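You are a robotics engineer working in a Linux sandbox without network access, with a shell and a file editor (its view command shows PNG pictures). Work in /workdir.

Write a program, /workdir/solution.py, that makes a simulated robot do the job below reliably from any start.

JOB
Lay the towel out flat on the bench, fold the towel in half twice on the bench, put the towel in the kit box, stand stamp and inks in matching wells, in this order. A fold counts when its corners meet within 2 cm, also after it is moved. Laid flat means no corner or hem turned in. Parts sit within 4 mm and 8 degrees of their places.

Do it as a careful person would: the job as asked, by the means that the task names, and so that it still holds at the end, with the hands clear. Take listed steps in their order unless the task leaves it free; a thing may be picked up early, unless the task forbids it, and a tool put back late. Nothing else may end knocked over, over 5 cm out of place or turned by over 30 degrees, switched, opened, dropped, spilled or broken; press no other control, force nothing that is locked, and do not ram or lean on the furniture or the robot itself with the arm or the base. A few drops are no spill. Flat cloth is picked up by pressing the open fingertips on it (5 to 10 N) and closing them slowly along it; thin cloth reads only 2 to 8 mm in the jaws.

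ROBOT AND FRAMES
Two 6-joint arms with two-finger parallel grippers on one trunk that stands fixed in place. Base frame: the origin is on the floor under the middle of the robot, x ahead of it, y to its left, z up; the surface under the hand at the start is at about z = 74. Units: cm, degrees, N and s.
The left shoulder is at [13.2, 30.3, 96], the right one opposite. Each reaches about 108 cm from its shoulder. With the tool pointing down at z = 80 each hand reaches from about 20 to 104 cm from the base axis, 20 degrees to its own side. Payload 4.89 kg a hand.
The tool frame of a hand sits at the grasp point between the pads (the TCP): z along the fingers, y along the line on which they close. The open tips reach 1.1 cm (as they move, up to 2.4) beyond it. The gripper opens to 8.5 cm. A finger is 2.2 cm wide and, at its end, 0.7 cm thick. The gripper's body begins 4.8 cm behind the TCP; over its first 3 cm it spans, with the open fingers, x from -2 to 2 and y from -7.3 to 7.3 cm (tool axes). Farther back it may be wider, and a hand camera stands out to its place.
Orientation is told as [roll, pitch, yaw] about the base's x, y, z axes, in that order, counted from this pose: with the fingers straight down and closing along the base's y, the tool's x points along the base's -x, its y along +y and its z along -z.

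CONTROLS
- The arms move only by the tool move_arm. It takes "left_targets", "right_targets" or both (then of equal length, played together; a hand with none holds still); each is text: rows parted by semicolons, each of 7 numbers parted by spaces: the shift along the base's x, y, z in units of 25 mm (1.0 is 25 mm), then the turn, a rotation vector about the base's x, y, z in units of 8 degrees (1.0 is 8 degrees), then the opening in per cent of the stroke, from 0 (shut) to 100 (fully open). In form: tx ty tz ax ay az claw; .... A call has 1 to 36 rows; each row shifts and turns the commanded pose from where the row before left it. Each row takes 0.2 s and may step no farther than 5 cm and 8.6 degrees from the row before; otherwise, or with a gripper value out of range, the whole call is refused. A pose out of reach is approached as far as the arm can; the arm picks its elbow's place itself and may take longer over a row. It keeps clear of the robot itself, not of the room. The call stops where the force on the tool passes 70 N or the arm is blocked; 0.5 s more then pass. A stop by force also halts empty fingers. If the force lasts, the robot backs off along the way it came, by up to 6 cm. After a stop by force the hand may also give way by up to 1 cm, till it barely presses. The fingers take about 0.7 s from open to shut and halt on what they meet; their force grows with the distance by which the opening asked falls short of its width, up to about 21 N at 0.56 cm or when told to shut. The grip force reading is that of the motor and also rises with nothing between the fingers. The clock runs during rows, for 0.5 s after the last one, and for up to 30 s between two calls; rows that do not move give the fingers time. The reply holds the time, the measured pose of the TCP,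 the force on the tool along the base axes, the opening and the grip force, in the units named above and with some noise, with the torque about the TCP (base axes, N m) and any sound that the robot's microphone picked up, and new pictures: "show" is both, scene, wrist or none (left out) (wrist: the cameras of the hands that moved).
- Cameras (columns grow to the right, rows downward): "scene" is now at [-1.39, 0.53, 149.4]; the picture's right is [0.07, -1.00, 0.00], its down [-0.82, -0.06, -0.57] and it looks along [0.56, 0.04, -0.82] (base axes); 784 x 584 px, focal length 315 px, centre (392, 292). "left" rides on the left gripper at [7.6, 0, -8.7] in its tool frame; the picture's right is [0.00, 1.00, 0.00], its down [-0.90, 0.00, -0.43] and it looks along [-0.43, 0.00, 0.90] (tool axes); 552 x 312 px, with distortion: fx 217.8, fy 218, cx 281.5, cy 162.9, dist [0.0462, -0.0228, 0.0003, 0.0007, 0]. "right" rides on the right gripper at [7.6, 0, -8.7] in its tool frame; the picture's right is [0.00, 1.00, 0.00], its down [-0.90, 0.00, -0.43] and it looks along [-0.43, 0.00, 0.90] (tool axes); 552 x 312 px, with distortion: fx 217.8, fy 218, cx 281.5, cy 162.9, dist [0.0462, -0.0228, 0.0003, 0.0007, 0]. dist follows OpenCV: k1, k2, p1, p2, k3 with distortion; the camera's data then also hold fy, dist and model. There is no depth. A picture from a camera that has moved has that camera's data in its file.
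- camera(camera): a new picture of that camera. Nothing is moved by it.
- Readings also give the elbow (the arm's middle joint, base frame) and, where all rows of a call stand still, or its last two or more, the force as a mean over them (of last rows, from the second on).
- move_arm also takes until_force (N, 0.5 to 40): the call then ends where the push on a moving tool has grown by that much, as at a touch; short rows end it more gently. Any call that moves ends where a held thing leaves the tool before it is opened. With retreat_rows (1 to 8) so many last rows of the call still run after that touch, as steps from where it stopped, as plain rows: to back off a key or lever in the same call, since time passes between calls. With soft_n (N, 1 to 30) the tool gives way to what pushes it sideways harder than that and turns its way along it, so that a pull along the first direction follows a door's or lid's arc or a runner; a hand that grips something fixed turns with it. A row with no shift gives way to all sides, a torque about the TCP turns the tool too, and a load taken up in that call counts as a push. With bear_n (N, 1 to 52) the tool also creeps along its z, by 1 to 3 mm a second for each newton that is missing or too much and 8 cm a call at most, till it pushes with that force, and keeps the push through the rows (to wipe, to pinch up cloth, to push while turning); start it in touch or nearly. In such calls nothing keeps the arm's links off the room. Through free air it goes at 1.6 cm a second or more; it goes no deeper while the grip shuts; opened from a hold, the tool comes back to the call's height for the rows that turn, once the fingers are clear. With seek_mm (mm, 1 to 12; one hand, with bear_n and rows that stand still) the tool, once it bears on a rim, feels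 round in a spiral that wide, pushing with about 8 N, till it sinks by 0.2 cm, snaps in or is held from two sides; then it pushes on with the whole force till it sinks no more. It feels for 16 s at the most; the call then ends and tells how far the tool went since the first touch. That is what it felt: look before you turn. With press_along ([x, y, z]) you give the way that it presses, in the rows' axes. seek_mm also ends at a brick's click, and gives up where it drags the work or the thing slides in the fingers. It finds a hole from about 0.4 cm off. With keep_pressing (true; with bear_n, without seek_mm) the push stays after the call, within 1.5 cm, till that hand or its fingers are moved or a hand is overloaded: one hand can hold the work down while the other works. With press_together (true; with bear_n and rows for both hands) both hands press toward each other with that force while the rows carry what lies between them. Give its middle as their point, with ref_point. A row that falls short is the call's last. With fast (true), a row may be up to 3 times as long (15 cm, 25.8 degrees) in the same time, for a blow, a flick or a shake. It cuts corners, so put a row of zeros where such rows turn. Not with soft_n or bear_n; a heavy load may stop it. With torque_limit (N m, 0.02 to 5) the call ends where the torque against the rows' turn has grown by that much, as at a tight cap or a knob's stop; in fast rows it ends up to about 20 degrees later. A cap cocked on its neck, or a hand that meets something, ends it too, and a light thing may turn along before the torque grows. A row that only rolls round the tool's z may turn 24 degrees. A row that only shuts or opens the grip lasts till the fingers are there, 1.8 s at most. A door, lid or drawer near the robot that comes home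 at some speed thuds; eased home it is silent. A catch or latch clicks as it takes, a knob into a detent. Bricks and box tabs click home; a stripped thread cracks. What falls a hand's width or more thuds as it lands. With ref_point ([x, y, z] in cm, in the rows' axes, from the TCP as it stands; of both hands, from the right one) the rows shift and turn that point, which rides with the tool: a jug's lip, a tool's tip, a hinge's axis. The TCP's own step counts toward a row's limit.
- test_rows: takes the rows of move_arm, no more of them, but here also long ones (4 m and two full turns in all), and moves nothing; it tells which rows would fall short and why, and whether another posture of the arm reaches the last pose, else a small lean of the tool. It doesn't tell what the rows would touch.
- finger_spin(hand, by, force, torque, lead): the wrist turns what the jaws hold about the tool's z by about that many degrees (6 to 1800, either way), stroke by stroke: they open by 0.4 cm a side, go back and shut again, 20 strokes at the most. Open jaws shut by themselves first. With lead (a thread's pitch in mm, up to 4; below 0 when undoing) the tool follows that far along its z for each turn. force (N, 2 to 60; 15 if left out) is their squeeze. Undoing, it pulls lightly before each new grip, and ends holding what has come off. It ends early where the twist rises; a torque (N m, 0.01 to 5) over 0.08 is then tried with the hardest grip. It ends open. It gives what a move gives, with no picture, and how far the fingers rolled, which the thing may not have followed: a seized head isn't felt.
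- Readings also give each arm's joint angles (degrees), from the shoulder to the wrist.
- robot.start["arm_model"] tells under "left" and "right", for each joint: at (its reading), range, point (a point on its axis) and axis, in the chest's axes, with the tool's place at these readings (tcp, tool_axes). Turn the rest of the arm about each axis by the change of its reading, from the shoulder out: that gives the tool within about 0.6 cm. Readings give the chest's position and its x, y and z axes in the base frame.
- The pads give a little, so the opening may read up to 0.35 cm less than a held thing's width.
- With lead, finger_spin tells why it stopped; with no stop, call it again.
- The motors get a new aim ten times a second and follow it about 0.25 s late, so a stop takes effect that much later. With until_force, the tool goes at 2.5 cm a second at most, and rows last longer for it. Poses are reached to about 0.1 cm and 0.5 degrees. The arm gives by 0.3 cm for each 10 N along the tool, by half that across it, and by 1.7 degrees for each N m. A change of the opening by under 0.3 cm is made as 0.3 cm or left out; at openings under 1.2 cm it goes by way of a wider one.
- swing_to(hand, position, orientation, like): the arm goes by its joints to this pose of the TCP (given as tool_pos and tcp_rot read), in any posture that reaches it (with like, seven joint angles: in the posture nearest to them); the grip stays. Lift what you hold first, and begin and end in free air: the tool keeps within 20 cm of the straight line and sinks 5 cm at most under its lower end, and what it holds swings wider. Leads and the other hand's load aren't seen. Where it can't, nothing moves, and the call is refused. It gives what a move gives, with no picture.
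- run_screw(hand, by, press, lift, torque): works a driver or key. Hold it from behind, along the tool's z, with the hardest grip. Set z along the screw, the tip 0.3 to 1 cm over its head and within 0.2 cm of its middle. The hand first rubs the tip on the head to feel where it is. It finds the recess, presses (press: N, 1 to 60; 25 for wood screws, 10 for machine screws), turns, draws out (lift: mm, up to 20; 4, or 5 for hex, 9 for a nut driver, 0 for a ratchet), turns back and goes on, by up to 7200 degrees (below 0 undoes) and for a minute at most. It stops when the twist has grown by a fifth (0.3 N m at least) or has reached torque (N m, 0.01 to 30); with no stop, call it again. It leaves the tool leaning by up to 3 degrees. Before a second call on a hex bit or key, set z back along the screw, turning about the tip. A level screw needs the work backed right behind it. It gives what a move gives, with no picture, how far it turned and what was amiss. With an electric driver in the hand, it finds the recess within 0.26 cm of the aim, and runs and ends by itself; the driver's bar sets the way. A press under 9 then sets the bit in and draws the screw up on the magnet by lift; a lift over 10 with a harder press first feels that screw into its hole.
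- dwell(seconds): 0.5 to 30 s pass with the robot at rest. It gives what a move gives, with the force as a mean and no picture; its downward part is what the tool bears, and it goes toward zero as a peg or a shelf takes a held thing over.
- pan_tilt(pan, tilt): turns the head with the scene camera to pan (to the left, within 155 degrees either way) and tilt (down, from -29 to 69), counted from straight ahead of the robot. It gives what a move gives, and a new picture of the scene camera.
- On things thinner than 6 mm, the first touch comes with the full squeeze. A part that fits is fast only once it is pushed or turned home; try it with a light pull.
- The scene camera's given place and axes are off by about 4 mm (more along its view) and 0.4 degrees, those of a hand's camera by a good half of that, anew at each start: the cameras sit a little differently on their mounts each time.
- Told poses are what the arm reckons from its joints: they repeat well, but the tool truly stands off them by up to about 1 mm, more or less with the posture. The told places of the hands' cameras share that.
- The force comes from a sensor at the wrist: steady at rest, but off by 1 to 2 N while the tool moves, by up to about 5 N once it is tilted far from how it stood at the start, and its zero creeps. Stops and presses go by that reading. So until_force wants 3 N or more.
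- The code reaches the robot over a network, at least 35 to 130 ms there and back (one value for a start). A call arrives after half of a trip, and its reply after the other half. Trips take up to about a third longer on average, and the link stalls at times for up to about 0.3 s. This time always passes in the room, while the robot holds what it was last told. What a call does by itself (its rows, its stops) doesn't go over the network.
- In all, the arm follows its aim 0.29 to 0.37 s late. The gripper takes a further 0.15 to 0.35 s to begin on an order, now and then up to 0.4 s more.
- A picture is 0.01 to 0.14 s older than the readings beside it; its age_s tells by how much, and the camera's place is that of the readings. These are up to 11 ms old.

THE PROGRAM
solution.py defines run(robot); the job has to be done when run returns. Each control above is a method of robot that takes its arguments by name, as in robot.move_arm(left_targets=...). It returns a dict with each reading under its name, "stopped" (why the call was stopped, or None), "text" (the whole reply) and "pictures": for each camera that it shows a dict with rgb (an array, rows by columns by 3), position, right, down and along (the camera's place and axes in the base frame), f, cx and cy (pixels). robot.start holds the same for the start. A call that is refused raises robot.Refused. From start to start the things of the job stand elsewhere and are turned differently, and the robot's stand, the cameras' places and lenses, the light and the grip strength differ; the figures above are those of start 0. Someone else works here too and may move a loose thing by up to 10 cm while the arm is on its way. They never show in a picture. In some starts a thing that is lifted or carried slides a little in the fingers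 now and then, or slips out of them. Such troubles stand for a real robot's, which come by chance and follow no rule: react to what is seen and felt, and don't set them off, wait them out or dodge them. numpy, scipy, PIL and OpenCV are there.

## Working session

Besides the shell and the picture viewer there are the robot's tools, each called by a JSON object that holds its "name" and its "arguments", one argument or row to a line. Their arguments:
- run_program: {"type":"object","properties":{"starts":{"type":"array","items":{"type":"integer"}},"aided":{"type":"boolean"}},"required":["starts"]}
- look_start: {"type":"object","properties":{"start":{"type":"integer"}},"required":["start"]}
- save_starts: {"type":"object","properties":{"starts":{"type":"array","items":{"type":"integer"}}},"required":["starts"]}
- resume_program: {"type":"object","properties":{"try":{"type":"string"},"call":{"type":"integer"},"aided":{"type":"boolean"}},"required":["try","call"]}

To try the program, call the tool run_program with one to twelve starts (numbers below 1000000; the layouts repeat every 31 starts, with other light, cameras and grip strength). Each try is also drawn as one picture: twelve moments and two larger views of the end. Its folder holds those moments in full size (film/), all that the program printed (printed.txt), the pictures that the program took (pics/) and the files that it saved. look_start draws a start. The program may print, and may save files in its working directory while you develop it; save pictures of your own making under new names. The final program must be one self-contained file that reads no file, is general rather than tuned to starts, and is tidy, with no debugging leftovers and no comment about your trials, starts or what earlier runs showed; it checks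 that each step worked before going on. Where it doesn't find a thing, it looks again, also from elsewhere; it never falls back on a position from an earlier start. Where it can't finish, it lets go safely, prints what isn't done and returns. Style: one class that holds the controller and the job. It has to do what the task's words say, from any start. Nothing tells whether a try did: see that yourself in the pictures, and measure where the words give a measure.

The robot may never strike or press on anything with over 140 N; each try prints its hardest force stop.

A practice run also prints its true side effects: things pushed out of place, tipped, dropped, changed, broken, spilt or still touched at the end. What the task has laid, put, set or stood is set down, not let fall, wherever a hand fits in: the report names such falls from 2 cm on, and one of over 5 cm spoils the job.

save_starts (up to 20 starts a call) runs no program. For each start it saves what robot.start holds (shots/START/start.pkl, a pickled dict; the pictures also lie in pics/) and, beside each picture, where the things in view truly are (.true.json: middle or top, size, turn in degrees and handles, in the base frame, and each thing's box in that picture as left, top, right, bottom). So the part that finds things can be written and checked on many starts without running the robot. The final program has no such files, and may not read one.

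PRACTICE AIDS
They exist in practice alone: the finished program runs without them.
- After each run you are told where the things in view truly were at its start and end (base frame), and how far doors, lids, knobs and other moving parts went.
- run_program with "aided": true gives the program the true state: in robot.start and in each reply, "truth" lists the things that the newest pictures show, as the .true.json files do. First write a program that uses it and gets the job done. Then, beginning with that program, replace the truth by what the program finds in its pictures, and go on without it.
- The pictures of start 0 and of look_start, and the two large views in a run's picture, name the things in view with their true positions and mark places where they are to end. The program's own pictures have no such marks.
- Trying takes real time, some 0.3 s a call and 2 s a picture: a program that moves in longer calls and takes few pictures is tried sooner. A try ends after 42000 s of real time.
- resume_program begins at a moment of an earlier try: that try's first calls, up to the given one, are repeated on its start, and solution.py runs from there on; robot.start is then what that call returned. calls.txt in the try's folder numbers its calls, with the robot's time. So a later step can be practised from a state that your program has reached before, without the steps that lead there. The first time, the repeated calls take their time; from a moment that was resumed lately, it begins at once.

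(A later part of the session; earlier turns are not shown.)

```bash
cd /workdir && cat src/00_head.py src/10_arm.py
```

```text
"""Lay a towel flat, fold it twice, put it in the kit box, then seat the stamp and the inks.

Units are cm, degrees and N, in the base frame.  A hand's pose is six numbers: the point where
its shut fingertips meet, its yaw, and its lean (a level vector toward which the fingers point,
as long as the angle by which they leave the vertical).
"""
from itertools import combinations, permutations, product
from types import SimpleNamespace

import cv2
import numpy as np
from scipy import ndimage
from scipy.spatial.transform import Rotation

HANDS = ("left", "right")
SIDE = {"left": 1.0, "right": -1.0}
OTHER = {"left": "right", "right": "left"}
NEAR, FAR = -1, 1               # the towel's two long sides, and the ways toward them

BENCH_Z = 74.0
STROKE = 8.5                    # widest opening of the jaws
TIP = 2.4                       # from the TCP to the shut fingertips
CAMERA_MOUNT = (-7.6, 0.0, 8.7 + TIP)   # a hand's camera, from its fingertips
FINGERTIP_HALVES = (0.9, 0.5)   # of the end face of the shut fingers
WRIST_RANGE = 168.0
MAX_LEAN = 42.0                 # at the bench; with more, the forearm comes down on things
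TRUNK_FRONT = 26.0              # a wrist stays ahead of this
NEAREST_HOLD = 32.0             # a crease is carried no nearer to an arm's base
ARM_GAP = 2.5                   # least room between the two arms
ROOM = (15.0, 135.0, -105.0, 115.0)     # x and y bounds of the bench map
WOOD = np.array([1.17, 1.0, 0.815])     # the bench's colour in a balanced picture
WOOD_WARMTH = 0.35

TOWEL_LONG, TOWEL_SHORT = 47.3, 34.4
TOWEL_AREA = TOWEL_LONG * TOWEL_SHORT
TOWEL_DIAGONAL = float(np.hypot(TOWEL_LONG, TOWEL_SHORT))
PAD_LONG, PAD_SHORT = TOWEL_LONG / 2, TOWEL_SHORT / 2      # the towel, folded twice
FIRM = 0.135                    # jaws narrower than this hold cloth by its very edge
DOUBLED = 0.225                 # jaws wider than this hold more than one layer
FOURFOLD = (0.34, 0.85)         # jaws between these widths hold a ridge of two layers
OUTLINE_STEP = 0.2
PATCH = np.array(list(product(np.linspace(-0.5, 0.5, 9), repeat=2)))    # points all over a unit square
BITES = (2.6, 3.0, 3.8, 4.8)    # how much of a corner a pinch takes in, try after try
TOP_BITE = 3.3                  # a pinch this small takes only the top layer
TRAIL_WIDTHS = (7, 10, 13, 14, 14, 12, 10, 8, 6)    # room beside a trailed towel, tail to head
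FLING = ((-24, 0), (-16, 0), (-8, 0), (0, 0), (0, -2), (-7, -9), (-14, -17), (-17, -20))    # ahead, up
FLAT_TOLERANCE = 0.92           # a corner that lacks more than this may be turned in
HOVER = 0.12                    # of a smoothing finger above the cloth
GRIP_INSETS = {1: 2.2, 2: 1.4, 4: 1.6}      # of a pinch from the end of a crease, by the towel's layers
HEM_INSETS = 3 * (-0.2, -0.2, 0.1, 0.4)     # a pinch on two hems takes only their very edge
RIDGE_OPENING, WIDE_OPENING, RIDGE_FORCE = 4.6, 8.2, 10
CREASE_BITES = {1: 2.3, 2: 2.1, 4: 1.9}     # how much of a crease is in the jaws, by the towel's layers
PAD_THICKNESS = 0.3
# How far the outline of the folded towel may be from its rectangle: in width, length and corners.
ROUGH_TOLERANCE = (3.0, 5.0, 2.6)
STRIP_TOLERANCE = (0.9, 1.6, 1.6)
PAD_TOLERANCE = (1.3, 1.55, 1.25)
BOXED_TOLERANCE = (1.55, 1.65, 1.25)
TOWEL_TIME = 2900.0             # no new attempt at flattening the towel begins after this
DABS = np.arange(-6.6, 6.7, 2.2)            # along each half of the first fold
DAB_INSET = 1.3                 # of a dab from the edge of a fold
TAUTNESS = {1: 0.014, 2: 0.010, 4: -0.006}  # by this share a carried crease is stretched
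BAY_REACH = 13.1                # from the middle of the bay to where the last crease comes to lie
BRINK_ROOM = 28.0               # cloth can hang before a bench that is this far from the robot
# How a lifted crease comes down.  Each stage gives the way still to go and the height, both as
# a share of the hanging length and some cm, and then the tilt of the hands.
OVER_BRINK = ((1, 7, 1, 2, 0), (1, 6, 0.45, 0, 0), (0.6, 3, 0.37, 0, 20), (0.25, 3, 0, 2.5, 30), (0, 0, 0, 1.3, 30))
OVER_WALL = ((1, 7, 1, 1.5, 0), (1, 0, 1, -0.5, 0), (0.2, 0, 0.36, 0, 0), (0, -0.8, 0, 1.3, 0), (0, 0, 0, 1.3, 30))
WITH_SWING = ((1, 15, 1, 2, 0), (1, -3, 1, -6, 15), (0, 0, 0, 1.2, 30))
SWING = ((0.39, 0), (0, 0), (0.5, 0.125), (1, 1))      # shares ahead and down

WELL_PITCH, STAMP_PITCH = 5.4, 5.8
WELL_Z = BENCH_Z + 2.3          # top of the insert that holds the wells
RING_RADIUS = 2.47
CAP_RADIUS = 1.8
POT_HEIGHT = 4.9
STAMP_SIDE, BLOCK_HEIGHT, STAMP_HEIGHT = 3.8, 2.7, 6.3
KNOB_RADIUS = 1.28
TRAY_Z = BENCH_Z + 0.5          # floor of the tray, and of the box
BOX_HALF, BOX_DEPTH = 14.5, 3.1
BAY_HALVES = np.array([13.8, 10.5])     # of the box's compartment for the towel
INKS = ("red", "yellow", "green", "blue")
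PARTS = ("stamp", *INKS)
PART_HEIGHT = {"stamp": STAMP_HEIGHT, **dict.fromkeys(INKS, POT_HEIGHT)}
GRIP_HEIGHT = {"stamp": BLOCK_HEIGHT, **dict.fromkeys(INKS, 2.4)}    # fingertips above a part's foot


class KitJob:
    """Controls the two arms and carries out the job."""

    def __init__(self, robot):
        self.robot = robot
        self.state = dict(robot.start)
        self.opening = {hand: self.state[hand + "_grip_width"] for hand in HANDS}
        self.arms = {hand: self.measure_arm(robot.start["arm_model"][hand]) for hand in HANDS}
        self.mount_error = {"left": np.zeros(3), "right": np.zeros(3), "scene": np.zeros(3)}
        self.wood_seen = {camera: [] for camera in self.mount_error}
        self.bench = None
        self.box = None
        self.box_home = None
        self.parts = {}
        self.done = []
        self.site = None
        self.towel_near = None
        self.misses = []
        self.tugs = []
        self.laid = []

    # ------------------------------------------------------------------ the job

    def work(self):
        """Do the steps in their order, take the hands away, and tell what isn't done."""
        if self.attempt(self.survey):
            if self.attempt(self.stow_towel):
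                for name in PARTS:
                    self.attempt(self.seat, name)
            else:
                self.attempt(self.put_down)
            self.attempt(self.park, *HANDS)
        undone = [name for name in ("towel", *PARTS) if name not in self.done]
        self.report("Not done: " + ", ".join(undone) if undone else "The job is done")

    def report(self, text):
        print(f"{self.state['time']:.0f} s: {text}.")

    def attempt(self, step, *arguments):
        """Carry out a step, and tell why if it fails.  True if it worked."""
        try:
            step(*arguments)
        except RuntimeError as trouble:
            self.report(f"Given up: {trouble}")
            return False
        return True

    def stow_towel(self):
        """Flatten, fold and box the towel; where one of these steps fails, begin again."""
        folded = False
        while "towel" not in self.done:
            shape = self.lay_flat(folded)
            self.report("The towel lies flat")
            try:
                crease = self.fold_lengthwise(shape)
                self.report("The towel is folded once")
                crease = self.fold_across(crease)
                self.report("The towel is folded twice")
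                self.box_towel(crease)
                self.report("The towel is in the box")
                self.done.append("towel")
            except RuntimeError as trouble:
                self.report(f"Beginning the towel again: {trouble}")
                self.attempt(self.put_down)
                folded = True

    # ------------------------------------------------------------------ small geometry

    @staticmethod
    def changed(record, **fields):
        return SimpleNamespace(**{**vars(record), **fields})

    @staticmethod
    def unit(vector):
        vector = np.asarray(vector, float)
        return vector / np.maximum(np.linalg.norm(vector, axis=-1, keepdims=True), 1e-9)

    @staticmethod
    def heading(vector):
        return float(np.degrees(np.arctan2(vector[1], vector[0])))

    @staticmethod
    def toward(degrees):
        return np.array([np.cos(np.radians(degrees)), np.sin(np.radians(degrees))])

    @staticmethod
    def leftward(vector):
        return np.array([-vector[1], vector[0]])

    @staticmethod
    def wrap(degrees, period=360.0):
        return (degrees + period / 2) % period - period / 2

    @staticmethod
    def gap(a, b):
        return float(np.linalg.norm(np.asarray(a)[:2] - np.asarray(b)[:2]))

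    @staticmethod
    def at(point, z, yaw, lean=(0.0, 0.0)):
        return np.array([point[0], point[1], z, yaw, lean[0], lean[1]], float)

    @staticmethod
    def shifted(pose, by=(0.0, 0.0), z=None):
        pose = np.array(pose, float)
        pose[:2] += by
        if z is not None:
            pose[2] = z
        return pose

    @staticmethod
    def raised(pose, by):
        return pose + [0, 0, by, 0, 0, 0]

    def arc(self, first, last, profile):
        """Poses between two others, each given by its share of the way and its height."""
        return [self.shifted(first + share * (last - first), z=BENCH_Z + height)
                for share, height in profile]

    # ------------------------------------------------------------------ arm model

    def measure_arm(self, model):
        """Link lengths and offsets of one arm, from the robot's own description."""
        points = np.array(model["point"]) + self.state["chest position"]
        normal = np.array(model["axis"][1])
        base, shoulder, _, elbow, wrist, _, flange = points

        def in_plane(vector):
            return np.linalg.norm(vector - normal * (vector @ normal))

        tcp = np.array(model["tcp"]) + self.state["chest position"]
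        knuckle = (flange - wrist) @ model["axis"][5]
        return SimpleNamespace(
            base=base, upper=in_plane(elbow - shoulder), fore=in_plane(wrist - elbow),
            offset=(points[5] - base) @ normal, knuckle=abs(knuckle),
            hand=abs((tcp - wrist) @ model["axis"][6]) + TIP)

    @staticmethod
    def turn_of(pose):
        lean = Rotation.from_rotvec([pose[5], -pose[4], 0.0], degrees=True)
        return lean * Rotation.from_euler("z", pose[3], degrees=True)

    def fingers_of(self, pose):
        angle = np.radians(np.hypot(pose[4], pose[5]))
        return np.append(np.sin(angle) * self.unit(pose[4:6]), -np.cos(angle))

    def pose_of(self, tip, turn):
        fingers = turn.apply([0.0, 0.0, -1.0])
        lean = np.degrees(np.arccos(np.clip(-fingers[2], -1, 1))) * self.unit(fingers[:2])
        pose = self.at(tip, tip[2], 0.0, lean)
        pose[3] = (self.turn_of(pose).inv() * turn).as_rotvec(degrees=True)[2]
        return pose

    def pose(self, hand):
        """The hand's present pose, with its yaw counted the way that the wrist can turn."""
        turn = Rotation.from_euler("xyz", self.state[hand + "_tcp_rot"], degrees=True)
        tip = self.state[hand + "_tool_pos"] + turn.apply([0.0, 0.0, -TIP])
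        return self.unwound(hand, self.pose_of(tip, turn))

    def unwound(self, hand, pose):
        joints = self.posture(hand, pose)
        about = joints.bearing + joints.twist
        return self.at(pose, pose[2], about + self.wrap(pose[3] - about), pose[4:6])

    def posture(self, hand, pose):
        """Where the arm's joints are for a pose, and how much reach it has to spare."""
        arm = self.arms[hand]
        fingers = self.fingers_of(pose)
        knuckle = pose[:3] - arm.hand * fingers
        out = (knuckle - arm.base)[:2]
        skew = np.arcsin(np.clip(arm.offset / np.linalg.norm(out), -1, 1))
        bearing = self.heading(out) - np.degrees(skew)
        ahead = np.append(self.toward(bearing), 0.0)
        normal = np.append(self.toward(bearing + 90), 0.0)
        forward = self.unit(np.cross(fingers, normal))
        corner = knuckle - arm.knuckle * forward
        wrist = corner - arm.offset * normal
        span = np.linalg.norm(wrist - arm.base)
        cosine = (arm.upper ** 2 + span ** 2 - arm.fore ** 2) / (2 * arm.upper * span)
        rise = np.arctan2(wrist[2] - arm.base[2], (wrist - arm.base) @ ahead)
        rise += np.arccos(np.clip(cosine, -1, 1))
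        elbow = arm.base + arm.upper * (np.cos(rise) * ahead + [0.0, 0.0, np.sin(rise)])
        return SimpleNamespace(bearing=bearing, spare=arm.upper + arm.fore - span, elbow=elbow,
                               wrist=wrist, corner=corner, knuckle=knuckle,
                               inboard=arm.offset * normal,
                               cramped=span < 25 or (wrist - arm.base) @ ahead < 15,
                               twist=-self.heading(self.turn_of(pose).inv().apply(forward)))

    def reachable(self, hand, pose):
        return self.posture(hand, pose).spare >= 0.7

    def comfortable(self, hand, pose, spare=1.2):
        """Whether the arm takes a pose with room to spare, in its joints and from the wall."""
        joints = self.posture(hand, pose)
        return (joints.spare >= spare and abs(joints.twist) < WRIST_RANGE and not joints.cramped
                and not self.overhang(hand, pose))

    def overhang(self, hand, pose):
        """By how much a hand is too near the bench's far edge, where a wall may stand."""
        if self.bench is None or pose[:2] @ self.bench.back < self.bench.depth - 35:
            return 0.0
        joints = self.posture(hand, pose)
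        bulges = pose[:3] + self.turn_of(pose).apply([CAMERA_MOUNT, (0, 3, 8), (0, -3, 8)])
        bulges = np.vstack([bulges, joints.knuckle, joints.corner])
        return max((bulges[:, :2] @ self.bench.back).max() + 6.0 - self.bench.depth, 0.0)

    def allowed(self, hand, pose):
        """The nearest pose that is within reach and clear of the wall."""
        pose = self.leaned(hand, pose)
        excess = self.overhang(hand, pose)
        return self.shifted(pose, -excess * self.bench.back) if excess else pose

    def leaned(self, hand, pose, way=None):
        """The pose, leaning just as far as the arm needs (outward unless told), else drawn in."""
        if self.reachable(hand, pose):
            return pose
        outward = self.unit(pose[:2] - self.arms[hand].base[:2])
        way = outward if way is None else way
        along, most = pose[4:6] @ way, np.clip(MAX_LEAN + pose[2] - BENCH_Z - 2, MAX_LEAN, 76)
        room = max(np.sqrt(max(along ** 2 + most ** 2 - pose[4:6] @ pose[4:6], 0)) - along, 0)

        def eased(amount):
            inward, lean = -max(amount - room, 0) * outward, min(amount, room) * way
            return pose + [*inward, 0, 0, *lean]

        low, high = 0.0, room + 30
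        for _ in range(9):
            middle = (low + high) / 2
            low, high = (low, middle) if self.reachable(hand, eased(middle)) else (middle, high)
        return eased(high)

    def body(self, hand, pose, opening):
        """Spheres (x, y, z, radius) that cover the arm and its hand."""
        joints, base = self.posture(hand, pose), self.arms[hand].base
        turn = self.turn_of(pose)
        camera_side, closing, back = turn.apply([[-1, 0, 0], [0, 1, 0], [0, 0, 1]])
        tip, inboard = pose[:3], joints.inboard
        limbs = [(base + inboard, joints.elbow + inboard, 7.5),
                 (joints.elbow + inboard, joints.elbow, 7.5),
                 (joints.elbow, joints.wrist, 5.0),
                 (joints.wrist - 0.1 * inboard, joints.corner, 5.0),
                 (1.2 * joints.corner - 0.2 * joints.knuckle, joints.knuckle, 4.7),
                 (joints.knuckle + 2 * back, tip + 11 * back, 4.7),
                 (tip + 11.5 * back - 2.5 * camera_side, tip + 12 * back + 8 * camera_side, 3.0)]
        for sign in (-1, 1):
            root = tip + 8 * back + sign * (2.5 + 0.3 * opening) * closing
            limbs.append((tip + back + sign * opening / 2 * closing, root, 2.2))
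        spheres = []
        for start, end, radius in limbs:
            count = int(np.linalg.norm(end - start) / (0.6 * radius)) + 2
            spheres += [[*centre, radius] for centre in np.linspace(start, end, count)]
        return np.array(spheres)

    def headroom(self, pose, opening):
        """How far a hand, apart from its fingertips, stays above the bench and what is on it."""
        half = opening / 2
        stations = [(1.1, half + 1.3, 3.0), (2.0, half + 3.0, 5.0), (2.0, 6.4 + 0.22 * half, 8.5),
                    (4.3, 2.5, 11.0)]
        outline = ndimage.zoom(stations, (2.5, 1), order=1)
        points = [(a * x, b * y, z) for x, y, z in outline for a in (-1, 1) for b in (-1, 1)]
        points += [(x, y, z) for x, z in ((-5.5, 10.0), (-9.8, 11.0)) for y in (-2.4, 2.4)]
        points = pose[:3] + self.turn_of(pose).apply(points)
        return float((points[:, 2] - self.ground(points, 1.0)).min())

    def ground(self, points, radius):
        """The height of what lies under these points, or this near to them."""
        return np.select([self.depth_in_bay(points) > radius, self.depth_in_box(points) > -radius,
                          self.clearance(points) < radius, self.on_bench(points) > -radius],
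                         [TRAY_Z, TRAY_Z + BOX_DEPTH, TRAY_Z + STAMP_HEIGHT, BENCH_Z])

    def manageable(self, hand, pose, before=None):
        """Whether the arm takes a pose clear of everything, without unwinding its wrist on the way."""
        joints = self.posture(hand, pose)
        if joints.spare < 0.9 or before is not None and abs(joints.twist - self.posture(hand, before).twist) > 180:
            return False
        bulges = np.array([joints.knuckle, joints.corner, joints.wrist])
        return (joints.knuckle[0] > TRUNK_FRONT and self.comfortable(hand, pose, 0.9)
                and self.gap(joints.knuckle, self.arms[hand].base) > NEAREST_HOLD
                and (pose[2] > BENCH_Z + 15 or self.headroom(pose, 2.0) > 0.7
                     and (bulges[:, 2] - self.ground(bulges, 8.0)).min() > 9))

    def room_between(self, poses, opening=4.0):
        """The clear distance between the two arms at these poses."""
        return self.apart(*(self.body(hand, poses[hand], opening) for hand in HANDS))

    @staticmethod
    def apart(first, second):
        distance = np.linalg.norm(first[:, None, :3] - second[None, :, :3], axis=2)
        return float((distance - first[:, None, 3] - second[None, :, 3]).min())

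    def cheapest(self, options, opening):
        """Of each hand's options (a pose and a cost), the best that keep the arms apart, or None."""
        bodies = {}
        for choice in sorted(product(*options.values()), key=lambda both: sum(o.cost for o in both)):
            for hand, option in zip(options, choice):
                if id(option) not in bodies:
                    bodies[id(option)] = self.body(hand, option.pose, opening)
            if len(choice) == 1 or self.apart(*(bodies[id(option)] for option in choice)) > ARM_GAP:
                return dict(zip(options, choice))
        return None

    # ------------------------------------------------------------------ motion

    def call(self, control, **arguments):
        try:
            reply = getattr(self.robot, control)(**arguments)
        except self.robot.Refused as refusal:
            raise RuntimeError(str(refusal)) from refusal
        self.state.update(reply)
        return reply

    def send(self, rows, **options):
        targets = {hand + "_targets": "; ".join(" ".join(f"{value:.4f}" for value in row)
                                                for row in own) for hand, own in rows.items()}
        return self.call("move_arm", **targets, **options)

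    def rows_along(self, hand, poses):
        turns = Rotation.concatenate([self.turn_of(pose) for pose in poses])
        tcp = poses[:, :3] - TIP * turns.apply([0.0, 0.0, -1.0])
        steps = (turns[1:] * turns[:-1].inv()).as_rotvec(degrees=True)
        claw = np.full(len(steps), np.clip(100 * self.opening[hand] / STROKE, 0, 100))
        return np.column_stack([np.diff(tcp, axis=0) / 2.5, steps / 8, claw])

    def timed(self, paths, step, ease):
        """Turn waypoints into one pose a row, in step for both hands and smoothed over `ease`."""
        routes = {}
        for hand, waypoints in paths.items():
            stops = [self.pose(hand)]
            stops += [self.unwound(hand, self.allowed(hand, pose)) for pose in waypoints]
            legs = [np.linspace(a, b, 13)[1:] for a, b in zip(stops, stops[1:])]
            routes[hand] = np.array(stops[:1] + [self.allowed(hand, p) for p in np.vstack(legs)])
        effort = 1e-6
        for hand, route in routes.items():
            rows = self.rows_along(hand, route)
            effort = np.maximum(effort, np.linalg.norm(rows[:, :3], axis=1) * 2.5 / step)
            effort = np.maximum(effort, np.linalg.norm(rows[:, 3:6], axis=1))
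        clock = np.concatenate([[0.0], np.cumsum(effort)])
        ticks = np.linspace(0.0, clock[-1], int(np.ceil(clock[-1])) + 1)
        ticks = np.pad(ticks, ease - 1, mode="edge")
        window = np.ones(ease) / ease
        return {hand: np.column_stack([np.convolve(np.interp(ticks, clock, column), window, "valid")
                                       for column in route.T]) for hand, route in routes.items()}

    def move(self, paths, step=4.5, ease=2, opening=None, **options):
        """Lead each hand through its waypoints.  True if nothing stopped it and it got there."""
        if opening is not None:
            self.opening.update({hand: opening for hand in paths})
        routes = self.timed(paths, step, ease)
        for first in range(0, len(next(iter(routes.values()))) - 1, 35):
            rows = {}
            for hand, route in routes.items():
                part = route[first + 1:first + 36]
                part = part + np.outer(np.linspace(1, 0, len(part) + 1)[1:],
                                       self.pose(hand) - route[first])
                rows[hand] = self.rows_along(hand, np.vstack([self.pose(hand), part, part[-1]]))
            try:
                if self.send(rows, **options)["stopped"]:
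                    return False
            except RuntimeError:
                return False
        return all(np.linalg.norm(self.pose(hand)[:3] - route[-1, :3]) < 1.5
                   for hand, route in routes.items())

    def play(self, paths, counts, **options):
        """Lead each hand through its waypoints in one call, with so many rows to each."""
        clock, rows = np.cumsum([0, *counts]), {}
        for hand, path in paths.items():
            columns = [np.interp(range(clock[-1] + 1), clock, column)
                       for column in np.vstack([self.pose(hand), path]).T]
            rows[hand] = self.rows_along(hand, np.column_stack(columns))
        return self.send(rows, **options)

    def go(self, paths, **options):
        """A move that has to arrive."""
        if not self.move(paths, **options):
            raise RuntimeError(self.state["stopped"] or "a hand did not get to its place")

    def set_jaws(self, hands, opening):
        self.opening.update({hand: opening for hand in hands})
        self.send({hand: [[0, 0, 0, 0, 0, 0, 100 * opening / STROKE]] for hand in hands})

    def width(self, hand):
        return self.state[hand + "_grip_width"]

    def risen(self, hand, z):
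        """The hand's pose, upright and at least this high."""
        pose = self.pose(hand)
        return self.at(pose, max(pose[2], z), pose[3])

    def travel(self, goals, over=BENCH_Z + 12, **options):
        """Take empty hands to their goals, high enough to pass over all that is on the bench."""
        def paths():
            return {hand: [self.risen(hand, over), self.shifted(goal, z=max(goal[2], over)), goal]
                    for hand, goal in goals.items()}

        if len(goals) == 1:
            self.make_way(*paths().popitem())
        if not self.move(paths(), **options):
            if self.state["stopped"]:
                raise RuntimeError(self.state["stopped"])
            self.park(*(hand for hand in HANDS if hand not in self.holding()))
            self.go(paths(), **options)

    def make_way(self, hand, waypoints):
        """Park the idle arm, as far out as need be, if it stands in the way of the working one."""
        idle, stops = OTHER[hand], [self.pose(hand), *waypoints]
        poses = np.vstack([np.linspace(a, b, 5) for a, b in zip(stops, stops[1:])])
        swept = np.vstack([self.body(hand, self.leaned(hand, pose), STROKE) for pose in poses])

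        def room(pose):
            return min(self.apart(swept, self.body(idle, pose, STROKE)), 6)

        if room(self.pose(idle)) < 6 and idle not in self.holding():
            spots = [self.shifted(self.parked(idle), [-out / 3, SIDE[idle] * out]) for out in (0, 10, 20)]
            self.go({idle: [self.risen(idle, BENCH_Z + 14), max(spots, key=room)]})

    def parked(self, hand):
        aside = 14.0 if hand == "left" else 4.0
        return self.at(self.arms[hand].base[:2] + [42.0, aside], BENCH_Z + 26, 0.0)

    def park(self, *hands):
        self.go({hand: [self.risen(hand, BENCH_Z + 14), self.parked(hand)] for hand in hands})

    def aside(self, hand, pose):
        """A pose above this one, and well away from the other hand."""
        away = self.unit(self.parked(hand)[:2] - self.parked(OTHER[hand])[:2])
        return self.at(pose[:2] + 12 * away, BENCH_Z + 13, pose[3], pose[4:6] / 2)

    def close_in(self, poses, opening):
        """Bring both hands, each from its own side, above poses that are near each other."""
        self.travel({hand: self.aside(hand, pose) for hand, pose in poses.items()}, opening=opening)
        self.go({hand: [self.shifted(pose, z=BENCH_Z + 7)] for hand, pose in poses.items()})

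    def back_out(self, opening):
        """Draw both hands back along their fingers, and part them."""
        poses = {hand: self.pose(hand) for hand in HANDS}
        self.move({hand: [pose - [*7.0 * self.fingers_of(pose), 0, 0, 0], self.aside(hand, pose)]
                   for hand, pose in poses.items()}, step=2.0, opening=opening)
```

```bash
cd /workdir && cat src/50_towel_hold.py
```

```text
    # ------------------------------------------------------------------ handling cloth

    def plan_grips(self, tips, bite=BITES[0], held=None):
        """The best way to pinch a tip with each of these hands, beside those `held`; or None."""
        options = {hand: list(self.grips_on(hand, tip, bite)) for hand, tip in tips.items()}
        options.update({hand: [grip] for hand, grip in (held or {}).items()})
        return self.cheapest(options, bite + 0.8)

    def grips_on(self, hand, tip, bite):
        """The ways to pinch a tip that leave the wrist free to turn it as far as planned.

        One finger stands on the cloth and the other sweeps the tip toward it.
        """
        now, hem = self.pose(hand)[3], tip.hem
        for swing in (0, 15, -15, 30, -30, 42, -42):
            out = self.toward(self.heading(tip.out) + swing)
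            across, turns, slant = self.leftward(out), np.zeros(2), 0.0
            if hem:
                slant = np.clip(np.degrees(np.arcsin(SIDE[hand] * out @ hem.left)), 0, 60)
                turns += hem.turn + self.wrap(self.heading(hem.out) - self.heading(out))
                turns[1] += hem.way * SIDE[hand] * slant
            inset = 2.2 * np.sin(np.radians(swing)) * min(abs(swing) / 45, 1)
            middle = tip.point + inset * across - (bite - 0.8) / 2 * out
            for pose in self.stances(hand, middle, out, 2.0, bite + 0.8):
                twist = abs(self.posture(hand, pose).twist + turns).max()
                if twist < WRIST_RANGE:
                    cost = (abs(swing) / 30 + (np.hypot(*pose[4:6]) / 30) ** 2 + twist / 600
                            + abs(pose[3] - now) / 900)
                    yield SimpleNamespace(pose=pose, out=out, bite=bite, cost=cost, tip=tip, slant=slant,
                                          hung_yaw=pose[3] + turns[0], last_yaw=pose[3] + turns[1])

    def was_laid(self, tip):
        return any(self.gap(tip.point, place) < 6.5 for place in self.laid)

    def stances(self, hand, middle, out, roll, opening, ways=(1,)):
        """The poses that set both fingertips on the bench round a point, one further `out`.

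        They lean across the jaws, away from the arm's base (way 1) or toward it (way -1).
        """
        feet = middle + np.outer((-1, 0, 1), (opening / 2 + 0.4) * out)
        if self.footing(feet) < 1.7:
            return
        outward = self.leftward(out)
        outward *= np.sign(outward @ (middle - self.arms[hand].base[:2]))
        for yaw, way in product(self.heading(out) + np.array([-90, 90]), ways):
            lean, across = 0 if way > 0 else 7, way * outward
            while lean < MAX_LEAN:
                heel = min(lean / 12, 1.0) * across
                pose = self.at(middle + heel, BENCH_Z, yaw, lean * across - roll * out)
                easy = self.comfortable(hand, self.shifted(pose, z=BENCH_Z + 2))
                if easy and self.headroom(pose, opening) > 0.5:
                    yield self.unwound(hand, pose)
                lean += 7 if easy or way < 0 or not lean else 2

    def close_up(self, grips):
        """For each hand, a closer look at the tip that it is about to pinch."""
        poses = {hand: self.viewpoint(hand, grip.tip.point - grip.tip.out, 22, [grip.pose[3]])
                 for hand, grip in grips.items()}
        if len(poses) == 2 and self.room_between(poses, STROKE) < ARM_GAP:
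            return {hand: self.close_up({hand: grip})[hand] for hand, grip in grips.items()}
        self.travel(poses, over=BENCH_Z + 8, opening=STROKE)
        return {hand: self.same_tip(self.silhouette([self.picture(hand)], grip.tip.point, 13, 0.07),
                                    grip.tip) for hand, grip in grips.items()}

    def same_tip(self, shape, tip, within=4.0):
        """A tip seen before, moved to where a closer view shows it."""
        tips = [other for other in (self.tips_of(shape) if shape else [])
                if self.gap(other.point, tip.point) < within and other.out @ tip.out > 0.2]
        if not tips:
            raise RuntimeError("the towel is not where it was")
        same = min(tips, key=lambda other: other.blunt + self.gap(other.point, tip.point) / 3)
        return self.changed(tip, point=same.point, out=tip.out if same.out @ tip.out > 0.85 else same.out)

    def pinch(self, grips):
        """Press the open fingertips on the cloth and shut them, the inner one staying in place."""
        self.touch_down({hand: grip.pose for hand, grip in grips.items()},
                        {hand: grip.bite + 0.8 for hand, grip in grips.items()})
        self.stroke({hand: grip.out for hand, grip in grips.items()}, 0.0, 8, (4, 7, 3))
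        self.lift(grips, 1.5, step=1.0)

    def touch_down(self, poses, openings):
        """Bring the hands over these poses and lower each until its fingertips rest there."""
        self.opening.update(openings)
        self.travel({hand: self.shifted(pose, z=BENCH_Z + 2.8) for hand, pose in poses.items()},
                    over=BENCH_Z + 9)
        self.settle(poses)

    def settle(self, poses):
        for hand, pose in poses.items():
            self.move({hand: [self.shifted(pose, z=BENCH_Z - 1.2)]}, step=0.4, ease=1, until_force=3.5)

    def stroke(self, ways, opening, force, timing, thickness=0.0):
        """Bear on the cloth and move the jaws, one finger staying put and one going its way.

        `timing` counts the rows before, during and after the jaws' motion.
        """
        before, during, after = timing
        rows = {}
        for hand, way in ways.items():
            widths = np.linspace(self.opening[hand], opening, during + 1)
            widths = np.pad(widths, (before, after), "edge")
            shifts = widths / 2 - 0.005 * (-1) ** np.arange(len(widths))
            sinking = self.shortening(np.maximum(widths, widths[0]))
            changes = np.column_stack([np.outer(shifts, way), -sinking, 0 * widths,
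                                       -np.outer(self.roll_over(thickness, widths), way)])
            rows[hand] = self.rows_along(hand, self.pose(hand) + changes - changes[0])
            rows[hand][:, 6] = 100 * widths[1:] / STROKE
            self.opening[hand] = opening
        stopped = self.send(rows, bear_n=force)["stopped"]
        if stopped and during > 3 and any(abs(self.width(hand) - opening) > 1.2 for hand in ways):
            self.opening.update({hand: self.width(hand) for hand in ways})
            self.stroke(ways, opening, force, (before, during - 2, after), thickness)

    @staticmethod
    def roll_over(step, opening):
        """The roll that sets the outer fingertip lower than the inner one by this step."""
        return np.minimum(np.degrees(step / (opening + 0.7)), 16 * abs(step))

    @staticmethod
    def shortening(opening):
        """How far the fingertips draw back as the jaws open."""
        return 1.3 * (np.maximum(opening, 0) / STROKE) ** 2.5

    def lift(self, hands, by, **options):
        return self.move({hand: [self.raised(self.pose(hand), by)] for hand in hands}, **options)

    def holding(self):
        return [hand for hand in HANDS if self.opening[hand] == 0 and self.width(hand) > 0.06]

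    def carry(self, paths, **options):
        """A move with cloth in the hands, which must still be there afterwards."""
        self.go(paths, **options)
        if set(paths) - set(self.holding()):
            raise RuntimeError("the towel slipped from a hand")

    def laying_pose(self, hand, point, z, yaw, out):
        """A pose for setting an edge down with the fingers sloping along the cloth."""
        other, now = OTHER[hand], self.posture(hand, self.pose(hand)).twist
        beside = self.shifted(self.risen(other, z), point - self.pose(hand)[:2], z)
        for slope in (35, 28, 20, 10, 0):
            pose = self.leaned(hand, self.at(point, z, yaw, -slope * out))
            twist = now + self.wrap(self.posture(hand, pose).twist - now)
            excess = twist - np.clip(twist, -WRIST_RANGE, WRIST_RANGE)
            pose[3] -= excess
            if (abs(excess) < 12 and not self.posture(hand, pose).cramped
                    and not self.overhang(hand, self.shifted(pose, 2.5 * out))
                    and self.room_between({hand: pose, other: beside}) > ARM_GAP
                    and min(self.headroom(self.shifted(pose, by), 1.6) for by in (0, 2 * out)) > 0.7):
                break
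        return pose

    def release(self, outs, draw=3.5):
        """Open the hands and draw them out from under the cloth."""
        self.set_jaws(outs, 1.6)
        poses = {hand: self.pose(hand) for hand in outs}
        self.move({hand: [self.shifted(pose, (draw - 1) * outs[hand], pose[2] + 0.5),
                          self.shifted(pose, draw * outs[hand], pose[2] + 3),
                          self.at(pose[:2] + draw * outs[hand], BENCH_Z + 8, pose[3])]
                   for hand, pose in poses.items()}, step=2.5)
        self.shake_off(outs)

    def release_corners(self, hem, ahead):
        """Let go of two laid corners; one whose tip is doubled under is left standing."""
        outs = {hand: self.toward(self.pose(hand)[3] + 90) for hand in HANDS}
        outs = {hand: hem.way * np.sign(out @ ahead) * out for hand, out in outs.items()}
        self.laid = [self.pose(hand)[:2] + 1.3 * outs[hand] for hand in HANDS]
        tucked = [hand for hand in HANDS if self.width(hand) > DOUBLED and hem.way == hem.side]
        if tucked:
            self.move({hand: [self.at(self.pose(hand)[:2] + 0.7 * outs[hand], BENCH_Z + 0.5,
                                      self.pose(hand)[3])] for hand in tucked})
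        self.release({hand: out * (hand not in tucked) for hand, out in outs.items()})

    def shake_off(self, hands):
        """Open wide before rising, so that no cloth stays draped on a finger."""
        self.set_jaws(hands, STROKE)
        self.lift(hands, 5)

    def put_down(self):
        """Lower whatever cloth is held onto the bench and take the hands away."""
        poses = {hand: self.pose(hand) for hand in self.holding()}
        if any(pose[2] > BENCH_Z + (20 if self.elbow_room(pose[:2]) > 22 else 5) for pose in poses.values()):
            self.heap(max(poses, key=self.width))
        elif poses:
            self.move({hand: [self.shifted(pose, z=max(self.ground(pose, 3.0), BENCH_Z) + 3)]
                       for hand, pose in poses.items()}, step=3.0)
        self.set_jaws(HANDS, 3.0)
        self.move({hand: [self.risen(hand, BENCH_Z + 8)] for hand in HANDS})
        self.shake_off(HANDS)

    def heap(self, hand):
        """Carry the towel in one hand to the nearest free part of the bench, and lower it there."""
        pose, points = self.risen(hand, BENCH_Z + 52), self.bench.grid.points[..., :2]
        cost = np.linalg.norm(points - pose[:2], axis=2)
        cost += 9 * np.maximum(16 - np.minimum(self.bench.clear, self.bench.inside), 0)
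        for arm in (self.arms["left"], self.arms[hand]):
            cost += 9 * np.maximum(abs(np.linalg.norm(points - arm.base[:2], axis=2) - 65) - 25, 0)
        self.towel_near = points.reshape(-1, 2)[cost.argmin()]
        path = [pose, *(self.at(self.towel_near, z, pose[3]) for z in (pose[2], BENCH_Z + 4))]
        self.set_jaws([OTHER[hand]], STROKE)
        self.make_way(hand, path)
        self.move({hand: path}, step=3.0, ease=6)

    # ------------------------------------------------------------------ laying the towel flat

    def lay_flat(self, folded):
        """Work on the towel until its outline is the whole rectangle, and give that outline.

        What is folded on top is swept outward; what is tucked under comes on top when the
        towel is turned over.  A folded towel, or one that won't open, is shaken out.
        """
        areas, curl, draws = [], 1.3, 0
        while self.state["time"] < TOWEL_TIME:
            try:
                shape = self.find_towel()
                if self.lies_open(shape):
                    if (folded or not self.well_placed(shape)) and self.slide(shape):
                        shape = self.find_towel()
                    shape = self.smooth_out(shape)
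                    if self.lies_flat(shape, curl):
                        return self.square_up(shape)
                    curl, folded = min(curl + 0.15, 2.0), False
                areas.append(shape.area)
                stuck = (len(areas) > 4 and max(areas[-4:]) < 1.03 * max(areas[:-4])
                         and shape.area < 0.9 * TOWEL_AREA)
                if folded or stuck or not self.open_up(shape):
                    areas, draws = [], draws + 1
                    loosen = self.shake_out if folded or draws % 5 == 0 else self.draw_out
                    folded = False
                    loosen(shape)
            except RuntimeError:
                self.put_down()
        raise RuntimeError("the towel would not lie flat")

    def open_up(self, shape):
        """Spread the towel by two corners, or make room for that.  False if no pair will do."""
        pairs = self.likely_pairs(shape)
        if (pairs and pairs[0].doubt < 3 and (self.misses or not self.best_pair(pairs[:1]))
                and any(self.tug(shape, tip) for tip in pairs[0].ends)):
            return True
        grips = self.best_pair(pairs)
        if grips:
            self.spread(grips)
        return bool(grips)

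    def lies_open(self, shape):
        """Whether the towel lies along the site with no more than its edges turned in."""
        box = self.box_round(shape)
        return (abs(box.sides - 2 * [TOWEL_SHORT, TOWEL_LONG]).max() < 8
                and max(box.stray, *box.missing) < 4.2)

    def draw_out(self, shape):
        """Take the likeliest corner in the left hand and trail the towel out from it."""
        def cost(grip):
            return (grip.tip.angle / 30 + 0.3 * grip.cost + 2 * self.count_at(grip.tip, self.misses)
                    - self.gap(grip.tip.point, shape.centre) / 8)

        grips = [grip for tip in self.tips_of(shape) if self.clearance(tip.point) > 1.5
                 for grip in self.grips_on("left", tip, BITES[0])]
        if grips:
            self.take({"left": min(grips, key=cost)}, (3.4, 4.2, 5.4))
            self.trail()
        else:
            self.shake_out(shape)

    def shake_out(self, shape):
        """Lift the towel by the middle of its top layer, and set it down where it has room."""
        grips = [SimpleNamespace(hand=hand, pose=pose, out=out, bite=TOP_BITE,
                                 cost=np.hypot(*pose[4:6]) + abs(pose[3]) / 30)
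                 for hand in HANDS for out in self.toward(np.arange(0, 180, 30)).T
                 for pose in self.stances(hand, shape.centre, out, 0.0, TOP_BITE + 0.8)]
        if not grips:
            raise RuntimeError("the towel is out of reach")
        grip = min(grips, key=lambda grip: grip.cost)
        self.make_way(grip.hand, [grip.pose, self.raised(grip.pose, 45)])
        self.pinch({grip.hand: grip})
        self.lift([grip.hand], 45, step=3.0)
        self.put_down()

    def count_at(self, tip, points):
        return sum(self.gap(tip.point, point) < 3 for point in points)

    def take(self, grips, bites=BITES):
        """Look closely and pinch, again where a hand gets no firm hold.  Gives the grips made."""
        held = {}
        for bite in bites:
            self.misses += [grip.tip.point for hand, grip in grips.items() if hand not in held]
            tips = self.close_up({hand: grip for hand, grip in grips.items() if hand not in held})
            grips = self.plan_grips(tips, bite, held) or self.plan_grips(
                {hand: self.changed(tip, point=tip.point - tip.out) for hand, tip in tips.items()}, bite, held)
            if grips is None:
                self.misses += 3 * [tip.point for tip in tips.values()]
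                break
            self.pinch({hand: grips[hand] for hand in tips})
            held = {hand: grip for hand, grip in grips.items() if self.width(hand) > FIRM}
            if len(held) == len(grips):
                self.misses, self.tugs = [], []
                return grips
            self.release({hand: grip.out for hand, grip in grips.items() if hand not in held})
        raise RuntimeError("a corner could not be pinched")

    def trail(self):
        """Let the towel hang from the left hand, then lay it in a line toward the right one."""
        def merit(line):
            spans = {hand: np.linalg.norm(line - arm.base[:2], axis=1)
                     for hand, arm in self.arms.items()}
            room = np.minimum(self.clearance(line), self.on_bench(line) + 1) - TRAIL_WIDTHS
            return 0.25 * self.gap(line[0], line[-1]) + min(
                2, room.min(), 90 - spans["left"][0], 95 - spans["left"][-1], 95 - spans["right"][-1])

        heads = [self.on_site(ahead, left) for ahead in (-9, -4, 1, 6) for left in (-29, -25, -21)]
        ways = [length * self.toward(self.site.angle + turn)
                for turn in (90, 80, 100, 70, 110, 60, 50) for length in (57, 52, 46)]
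        tail, *_, head = max((np.linspace(head + way, head, len(TRAIL_WIDTHS))
                              for way in ways for head in heads), key=merit)
        start = self.pose("left")
        yaw = start[3] + np.clip(self.wrap(self.heading(head - tail) + 90 - start[3], 180), -60, 60)
        yaw = np.clip(yaw, -130, 110)
        high = BENCH_Z + TOWEL_DIAGONAL + 8
        rise = [self.shifted(start, z=high), self.at(tail, high, yaw), self.at(tail, high - 8, yaw)]
        self.make_way("left", rise + [self.at(head, BENCH_Z + 1.5, yaw)])
        self.carry({"left": rise}, step=4.0, ease=6)
        self.carry({"left": [self.at(head, BENCH_Z + 1.5, yaw)]}, step=3.0, ease=5)
        self.release({"left": self.unit(head - tail)})
        self.towel_near, self.laid = self.site.centre, [head]

    def plan_pair(self, tips, way):
        """Grips on the two ends of what may be a hem, to lay it near or far; or None."""
        left = self.unit(tips["left"].point - tips["right"].point)
        ahead = -self.leftward(left)
        side = FAR if (tips["left"].out + tips["right"].out) @ ahead > 0 else NEAR
        hem = SimpleNamespace(left=left, out=side * ahead, side=side, way=way,
                              turn=self.wrap(self.heading(self.site.left) - self.heading(left)))
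        return self.plan_grips({hand: self.changed(tip, hem=hem) for hand, tip in tips.items()})

    def doubt(self, shape, first, second):
        """How unlikely two tips are to be the ends of a long hem or, less useful, of a diagonal."""
        span, share = self.gap(first.point, second.point), shape.area / TOWEL_AREA
        beside = (shape.outline - first.point) @ self.leftward(self.unit(second.point - first.point))
        as_hem = (max(TOWEL_LONG - 4 - span, 3 * (span - TOWEL_LONG - 0.5), 0) / 4
                  + max(min(beside.max(), -beside.min()) - 3, 0) / (16 if share > 0.5 else 6)
                  + 1.6 * (0.7 - self.runs_with_weave(shape, first.point, second.point))
                  + 2 * (share < 0.33))
        as_diagonal = 1.7 + 2 * (share > 0.5) + max(TOWEL_DIAGONAL - 7 - span, 0) / 4
        return min(as_hem, as_diagonal) + sum(0.8 * tip.blunt + 0.2 * self.count_at(tip, self.misses)
                                              for tip in (first, second))

    def likely_pairs(self, shape):
        """Pairs of tips to spread the towel by, the most promising first; rather not those just laid."""
        pairs, wide_open = [], shape.area > 0.65 * TOWEL_AREA
        for ends in combinations([tip for tip in self.tips_of(shape) if tip.angle < 147], 2):
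            first, second = (tip.point for tip in ends)
            if (self.gap(first, second) > TOWEL_SHORT + 3
                    or wide_open and abs((first - second) @ self.site.left) > TOWEL_SHORT - 2):
                nearness = (shape.centre - (first + second) / 2) @ self.site.ahead
                doubt = self.doubt(shape, *ends) + wide_open * nearness / 20
                if all(map(self.was_laid, ends)):
                    doubt += 1.5 if self.gap(first, second) < TOWEL_LONG + 2 else 4.5
                pairs.append(SimpleNamespace(ends=ends, doubt=doubt))
        return sorted(pairs, key=lambda pair: pair.doubt)

    def best_pair(self, pairs):
        """Grips on the most promising pair of tips that the hands can take; or None."""
        best, least = None, 4.5
        for pair in pairs:
            for left, right in permutations(pair.ends):
                if pair.doubt > least or self.unit(left.point - right.point) @ self.site.left < -0.2:
                    continue
                grips = self.plan_pair({"left": left, "right": right}, NEAR)
                if grips:
                    cost = pair.doubt + 0.1 * sum(grip.cost for grip in grips.values())
                    if cost < least:
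                        best, least = grips, cost
        return best

    def tug(self, shape, tip):
        """Draw a tip toward the site if no hand has room or reach for it.  True if that was done."""
        reach = min(self.gap(tip.point, arm.base) for arm in self.arms.values())
        if (self.elbow_room(tip.point + tip.out) > 3 and reach < 95) or self.count_at(tip, self.tugs) > 1:
            return False
        self.tugs.append(tip.point)
        way = self.unit(self.site.centre - tip.point)
        for depth, share, hand in product((13, 9), (0.0, 0.5, 1.0), HANDS):
            track = tip.point + depth * self.unit((1 - share) * way - share * tip.out) + np.outer((0, 6), way)
            if (self.depth_in(shape.outline, track[0]) > 3
                    and self.elbow_room(track).min() > 3 and self.shove({hand: track})):
                return True
        return False

    def tauten(self, most, shares):
        """Draw the hands apart until the cloth pulls.  Gives the span at which it is just taut."""
        across = (self.pose("left") - self.pose("right"))[:2]
        extra = most * self.unit(across) - across
        self.move({hand: [self.shifted(self.pose(hand), SIDE[hand] * share * extra)]
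                   for hand, share in shares.items()},
                  step=0.4 * max(shares.values()) ** 1.5, ease=1, until_force=3)
        return self.gap(*map(self.pose, HANDS)) - 1.2

    def spread(self, grips):
        """Hang the towel from two corners, pull it taut, and lay it on the site."""
        grips = self.take(grips)
        hem, starts = grips["left"].tip.hem, {hand: self.pose(hand) for hand in HANDS}
        span = self.gap(*starts.values()) - 1.5
        aside, paths = min(span - TOWEL_LONG + 5, 0) / 2, {}
        for hand, grip in grips.items():
            hung = self.at(self.on_site(0, aside + SIDE[hand] * span / 2), BENCH_Z, grip.hung_yaw)
            paths[hand] = self.arc(starts[hand], hung, ((0.2, 20), (1, TOWEL_SHORT + 4)))
        self.carry(paths, step=3.5, ease=6)
        span = self.tauten(TOWEL_DIAGONAL, {"left": 1.0, "right": 0.0})
        if self.holding() == ["left"] or (span < TOWEL_SHORT and len(self.holding()) == 2):
            self.set_jaws(["right"], STROKE)
            self.trail()
            return
        berth = self.berth(grips, span)
        self.fling(grips, span, berth)
        for hand, grip in grips.items():
            places = berth.middle + SIDE[hand] * np.outer(np.arange(span / 2, 12, -0.5), berth.left)
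            out = -self.toward(self.heading(berth.ahead) - SIDE[hand] * grip.slant)
            place = next((place for place in places if self.elbow_room(place + 3 * out) > 2.6), places[-1])
            last = self.laying_pose(hand, place, BENCH_Z + 1.0, grip.last_yaw + berth.turn, out)
            free = self.clearance(np.linspace(self.pose(hand), last, 12)[4:]).min() > 2.0
            paths[hand] = self.arc(self.pose(hand), last, ((0.89, 3.0) if free else (1, 8.0), (1, 1.0)))
        self.carry(paths, step=2.5, ease=3)
        self.release_corners(hem, berth.ahead)
        self.towel_near = self.site.centre
        if span < TOWEL_LONG and hem.side == FAR:
            self.iron([SimpleNamespace(point=place, depth=1.0, out=self.unit(SIDE[hand] * berth.left - berth.ahead))
                       for hand, place in zip(HANDS, self.laid)])

    def berth(self, grips, span):
        """Where to lay the line between the hands: a hem on the site, a diagonal where it has room."""
        def placed(drop, turn=0, ahead=0, left=0):
            angle = self.site.angle + turn
            return SimpleNamespace(middle=self.on_site(ahead, left) + (PAD_SHORT - drop) * self.toward(angle),
                                   ahead=self.toward(angle), left=self.toward(angle + 90), turn=turn, drop=drop)

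        def trouble(berth):
            margins = []
            for hand, grip in grips.items():
                tips = berth.middle + [SIDE[hand] * (span / 2 + 2.5) * berth.left,
                                       SIDE[hand] * 9 * berth.left + berth.drop * berth.ahead]
                twist = self.posture(hand, self.at(tips[0], BENCH_Z, 0.0)).twist + grip.last_yaw + berth.turn
                margins += [*self.elbow_room(tips) - 4, (WRIST_RANGE - abs(twist)) / 2,
                            *0.6 * (102 - np.linalg.norm(tips - self.arms[hand].base[:2], axis=1))]
            return np.exp(-0.6 * np.array(margins)).sum() + abs(berth.turn) / 60

        if span < TOWEL_LONG:
            return placed(TOWEL_SHORT - 2.2)
        return min((placed(TOWEL_AREA / TOWEL_DIAGONAL, *change)
                    for change in product(range(-42, 43, 7), range(-6, 16, 3), range(-6, 10, 3))), key=trouble)

    def fling(self, grips, span, berth):
        """Swing the hanging towel out and back down, so that its free hem lands trailing."""
        reach = min(berth.drop + 6.5, self.bench.depth - 8 - berth.middle @ self.bench.back)
        paths = {}
        for hand, grip in grips.items():
            place = berth.middle + reach * berth.ahead + SIDE[hand] * (span - 0.6) / 2 * berth.left
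            farthest = self.allowed(hand, self.at(place, BENCH_Z + berth.drop + 4.3, grip.hung_yaw + berth.turn))
            paths[hand] = [self.raised(self.shifted(farthest, ahead * berth.ahead), up) for ahead, up in FLING]
        self.carry({hand: path[:1] for hand, path in paths.items()}, step=3.0, ease=5)
        self.play({hand: self.pose(hand) + path[1:] - path[0] for hand, path in paths.items()},
                  [1] * (len(FLING) - 1), fast=True)
```

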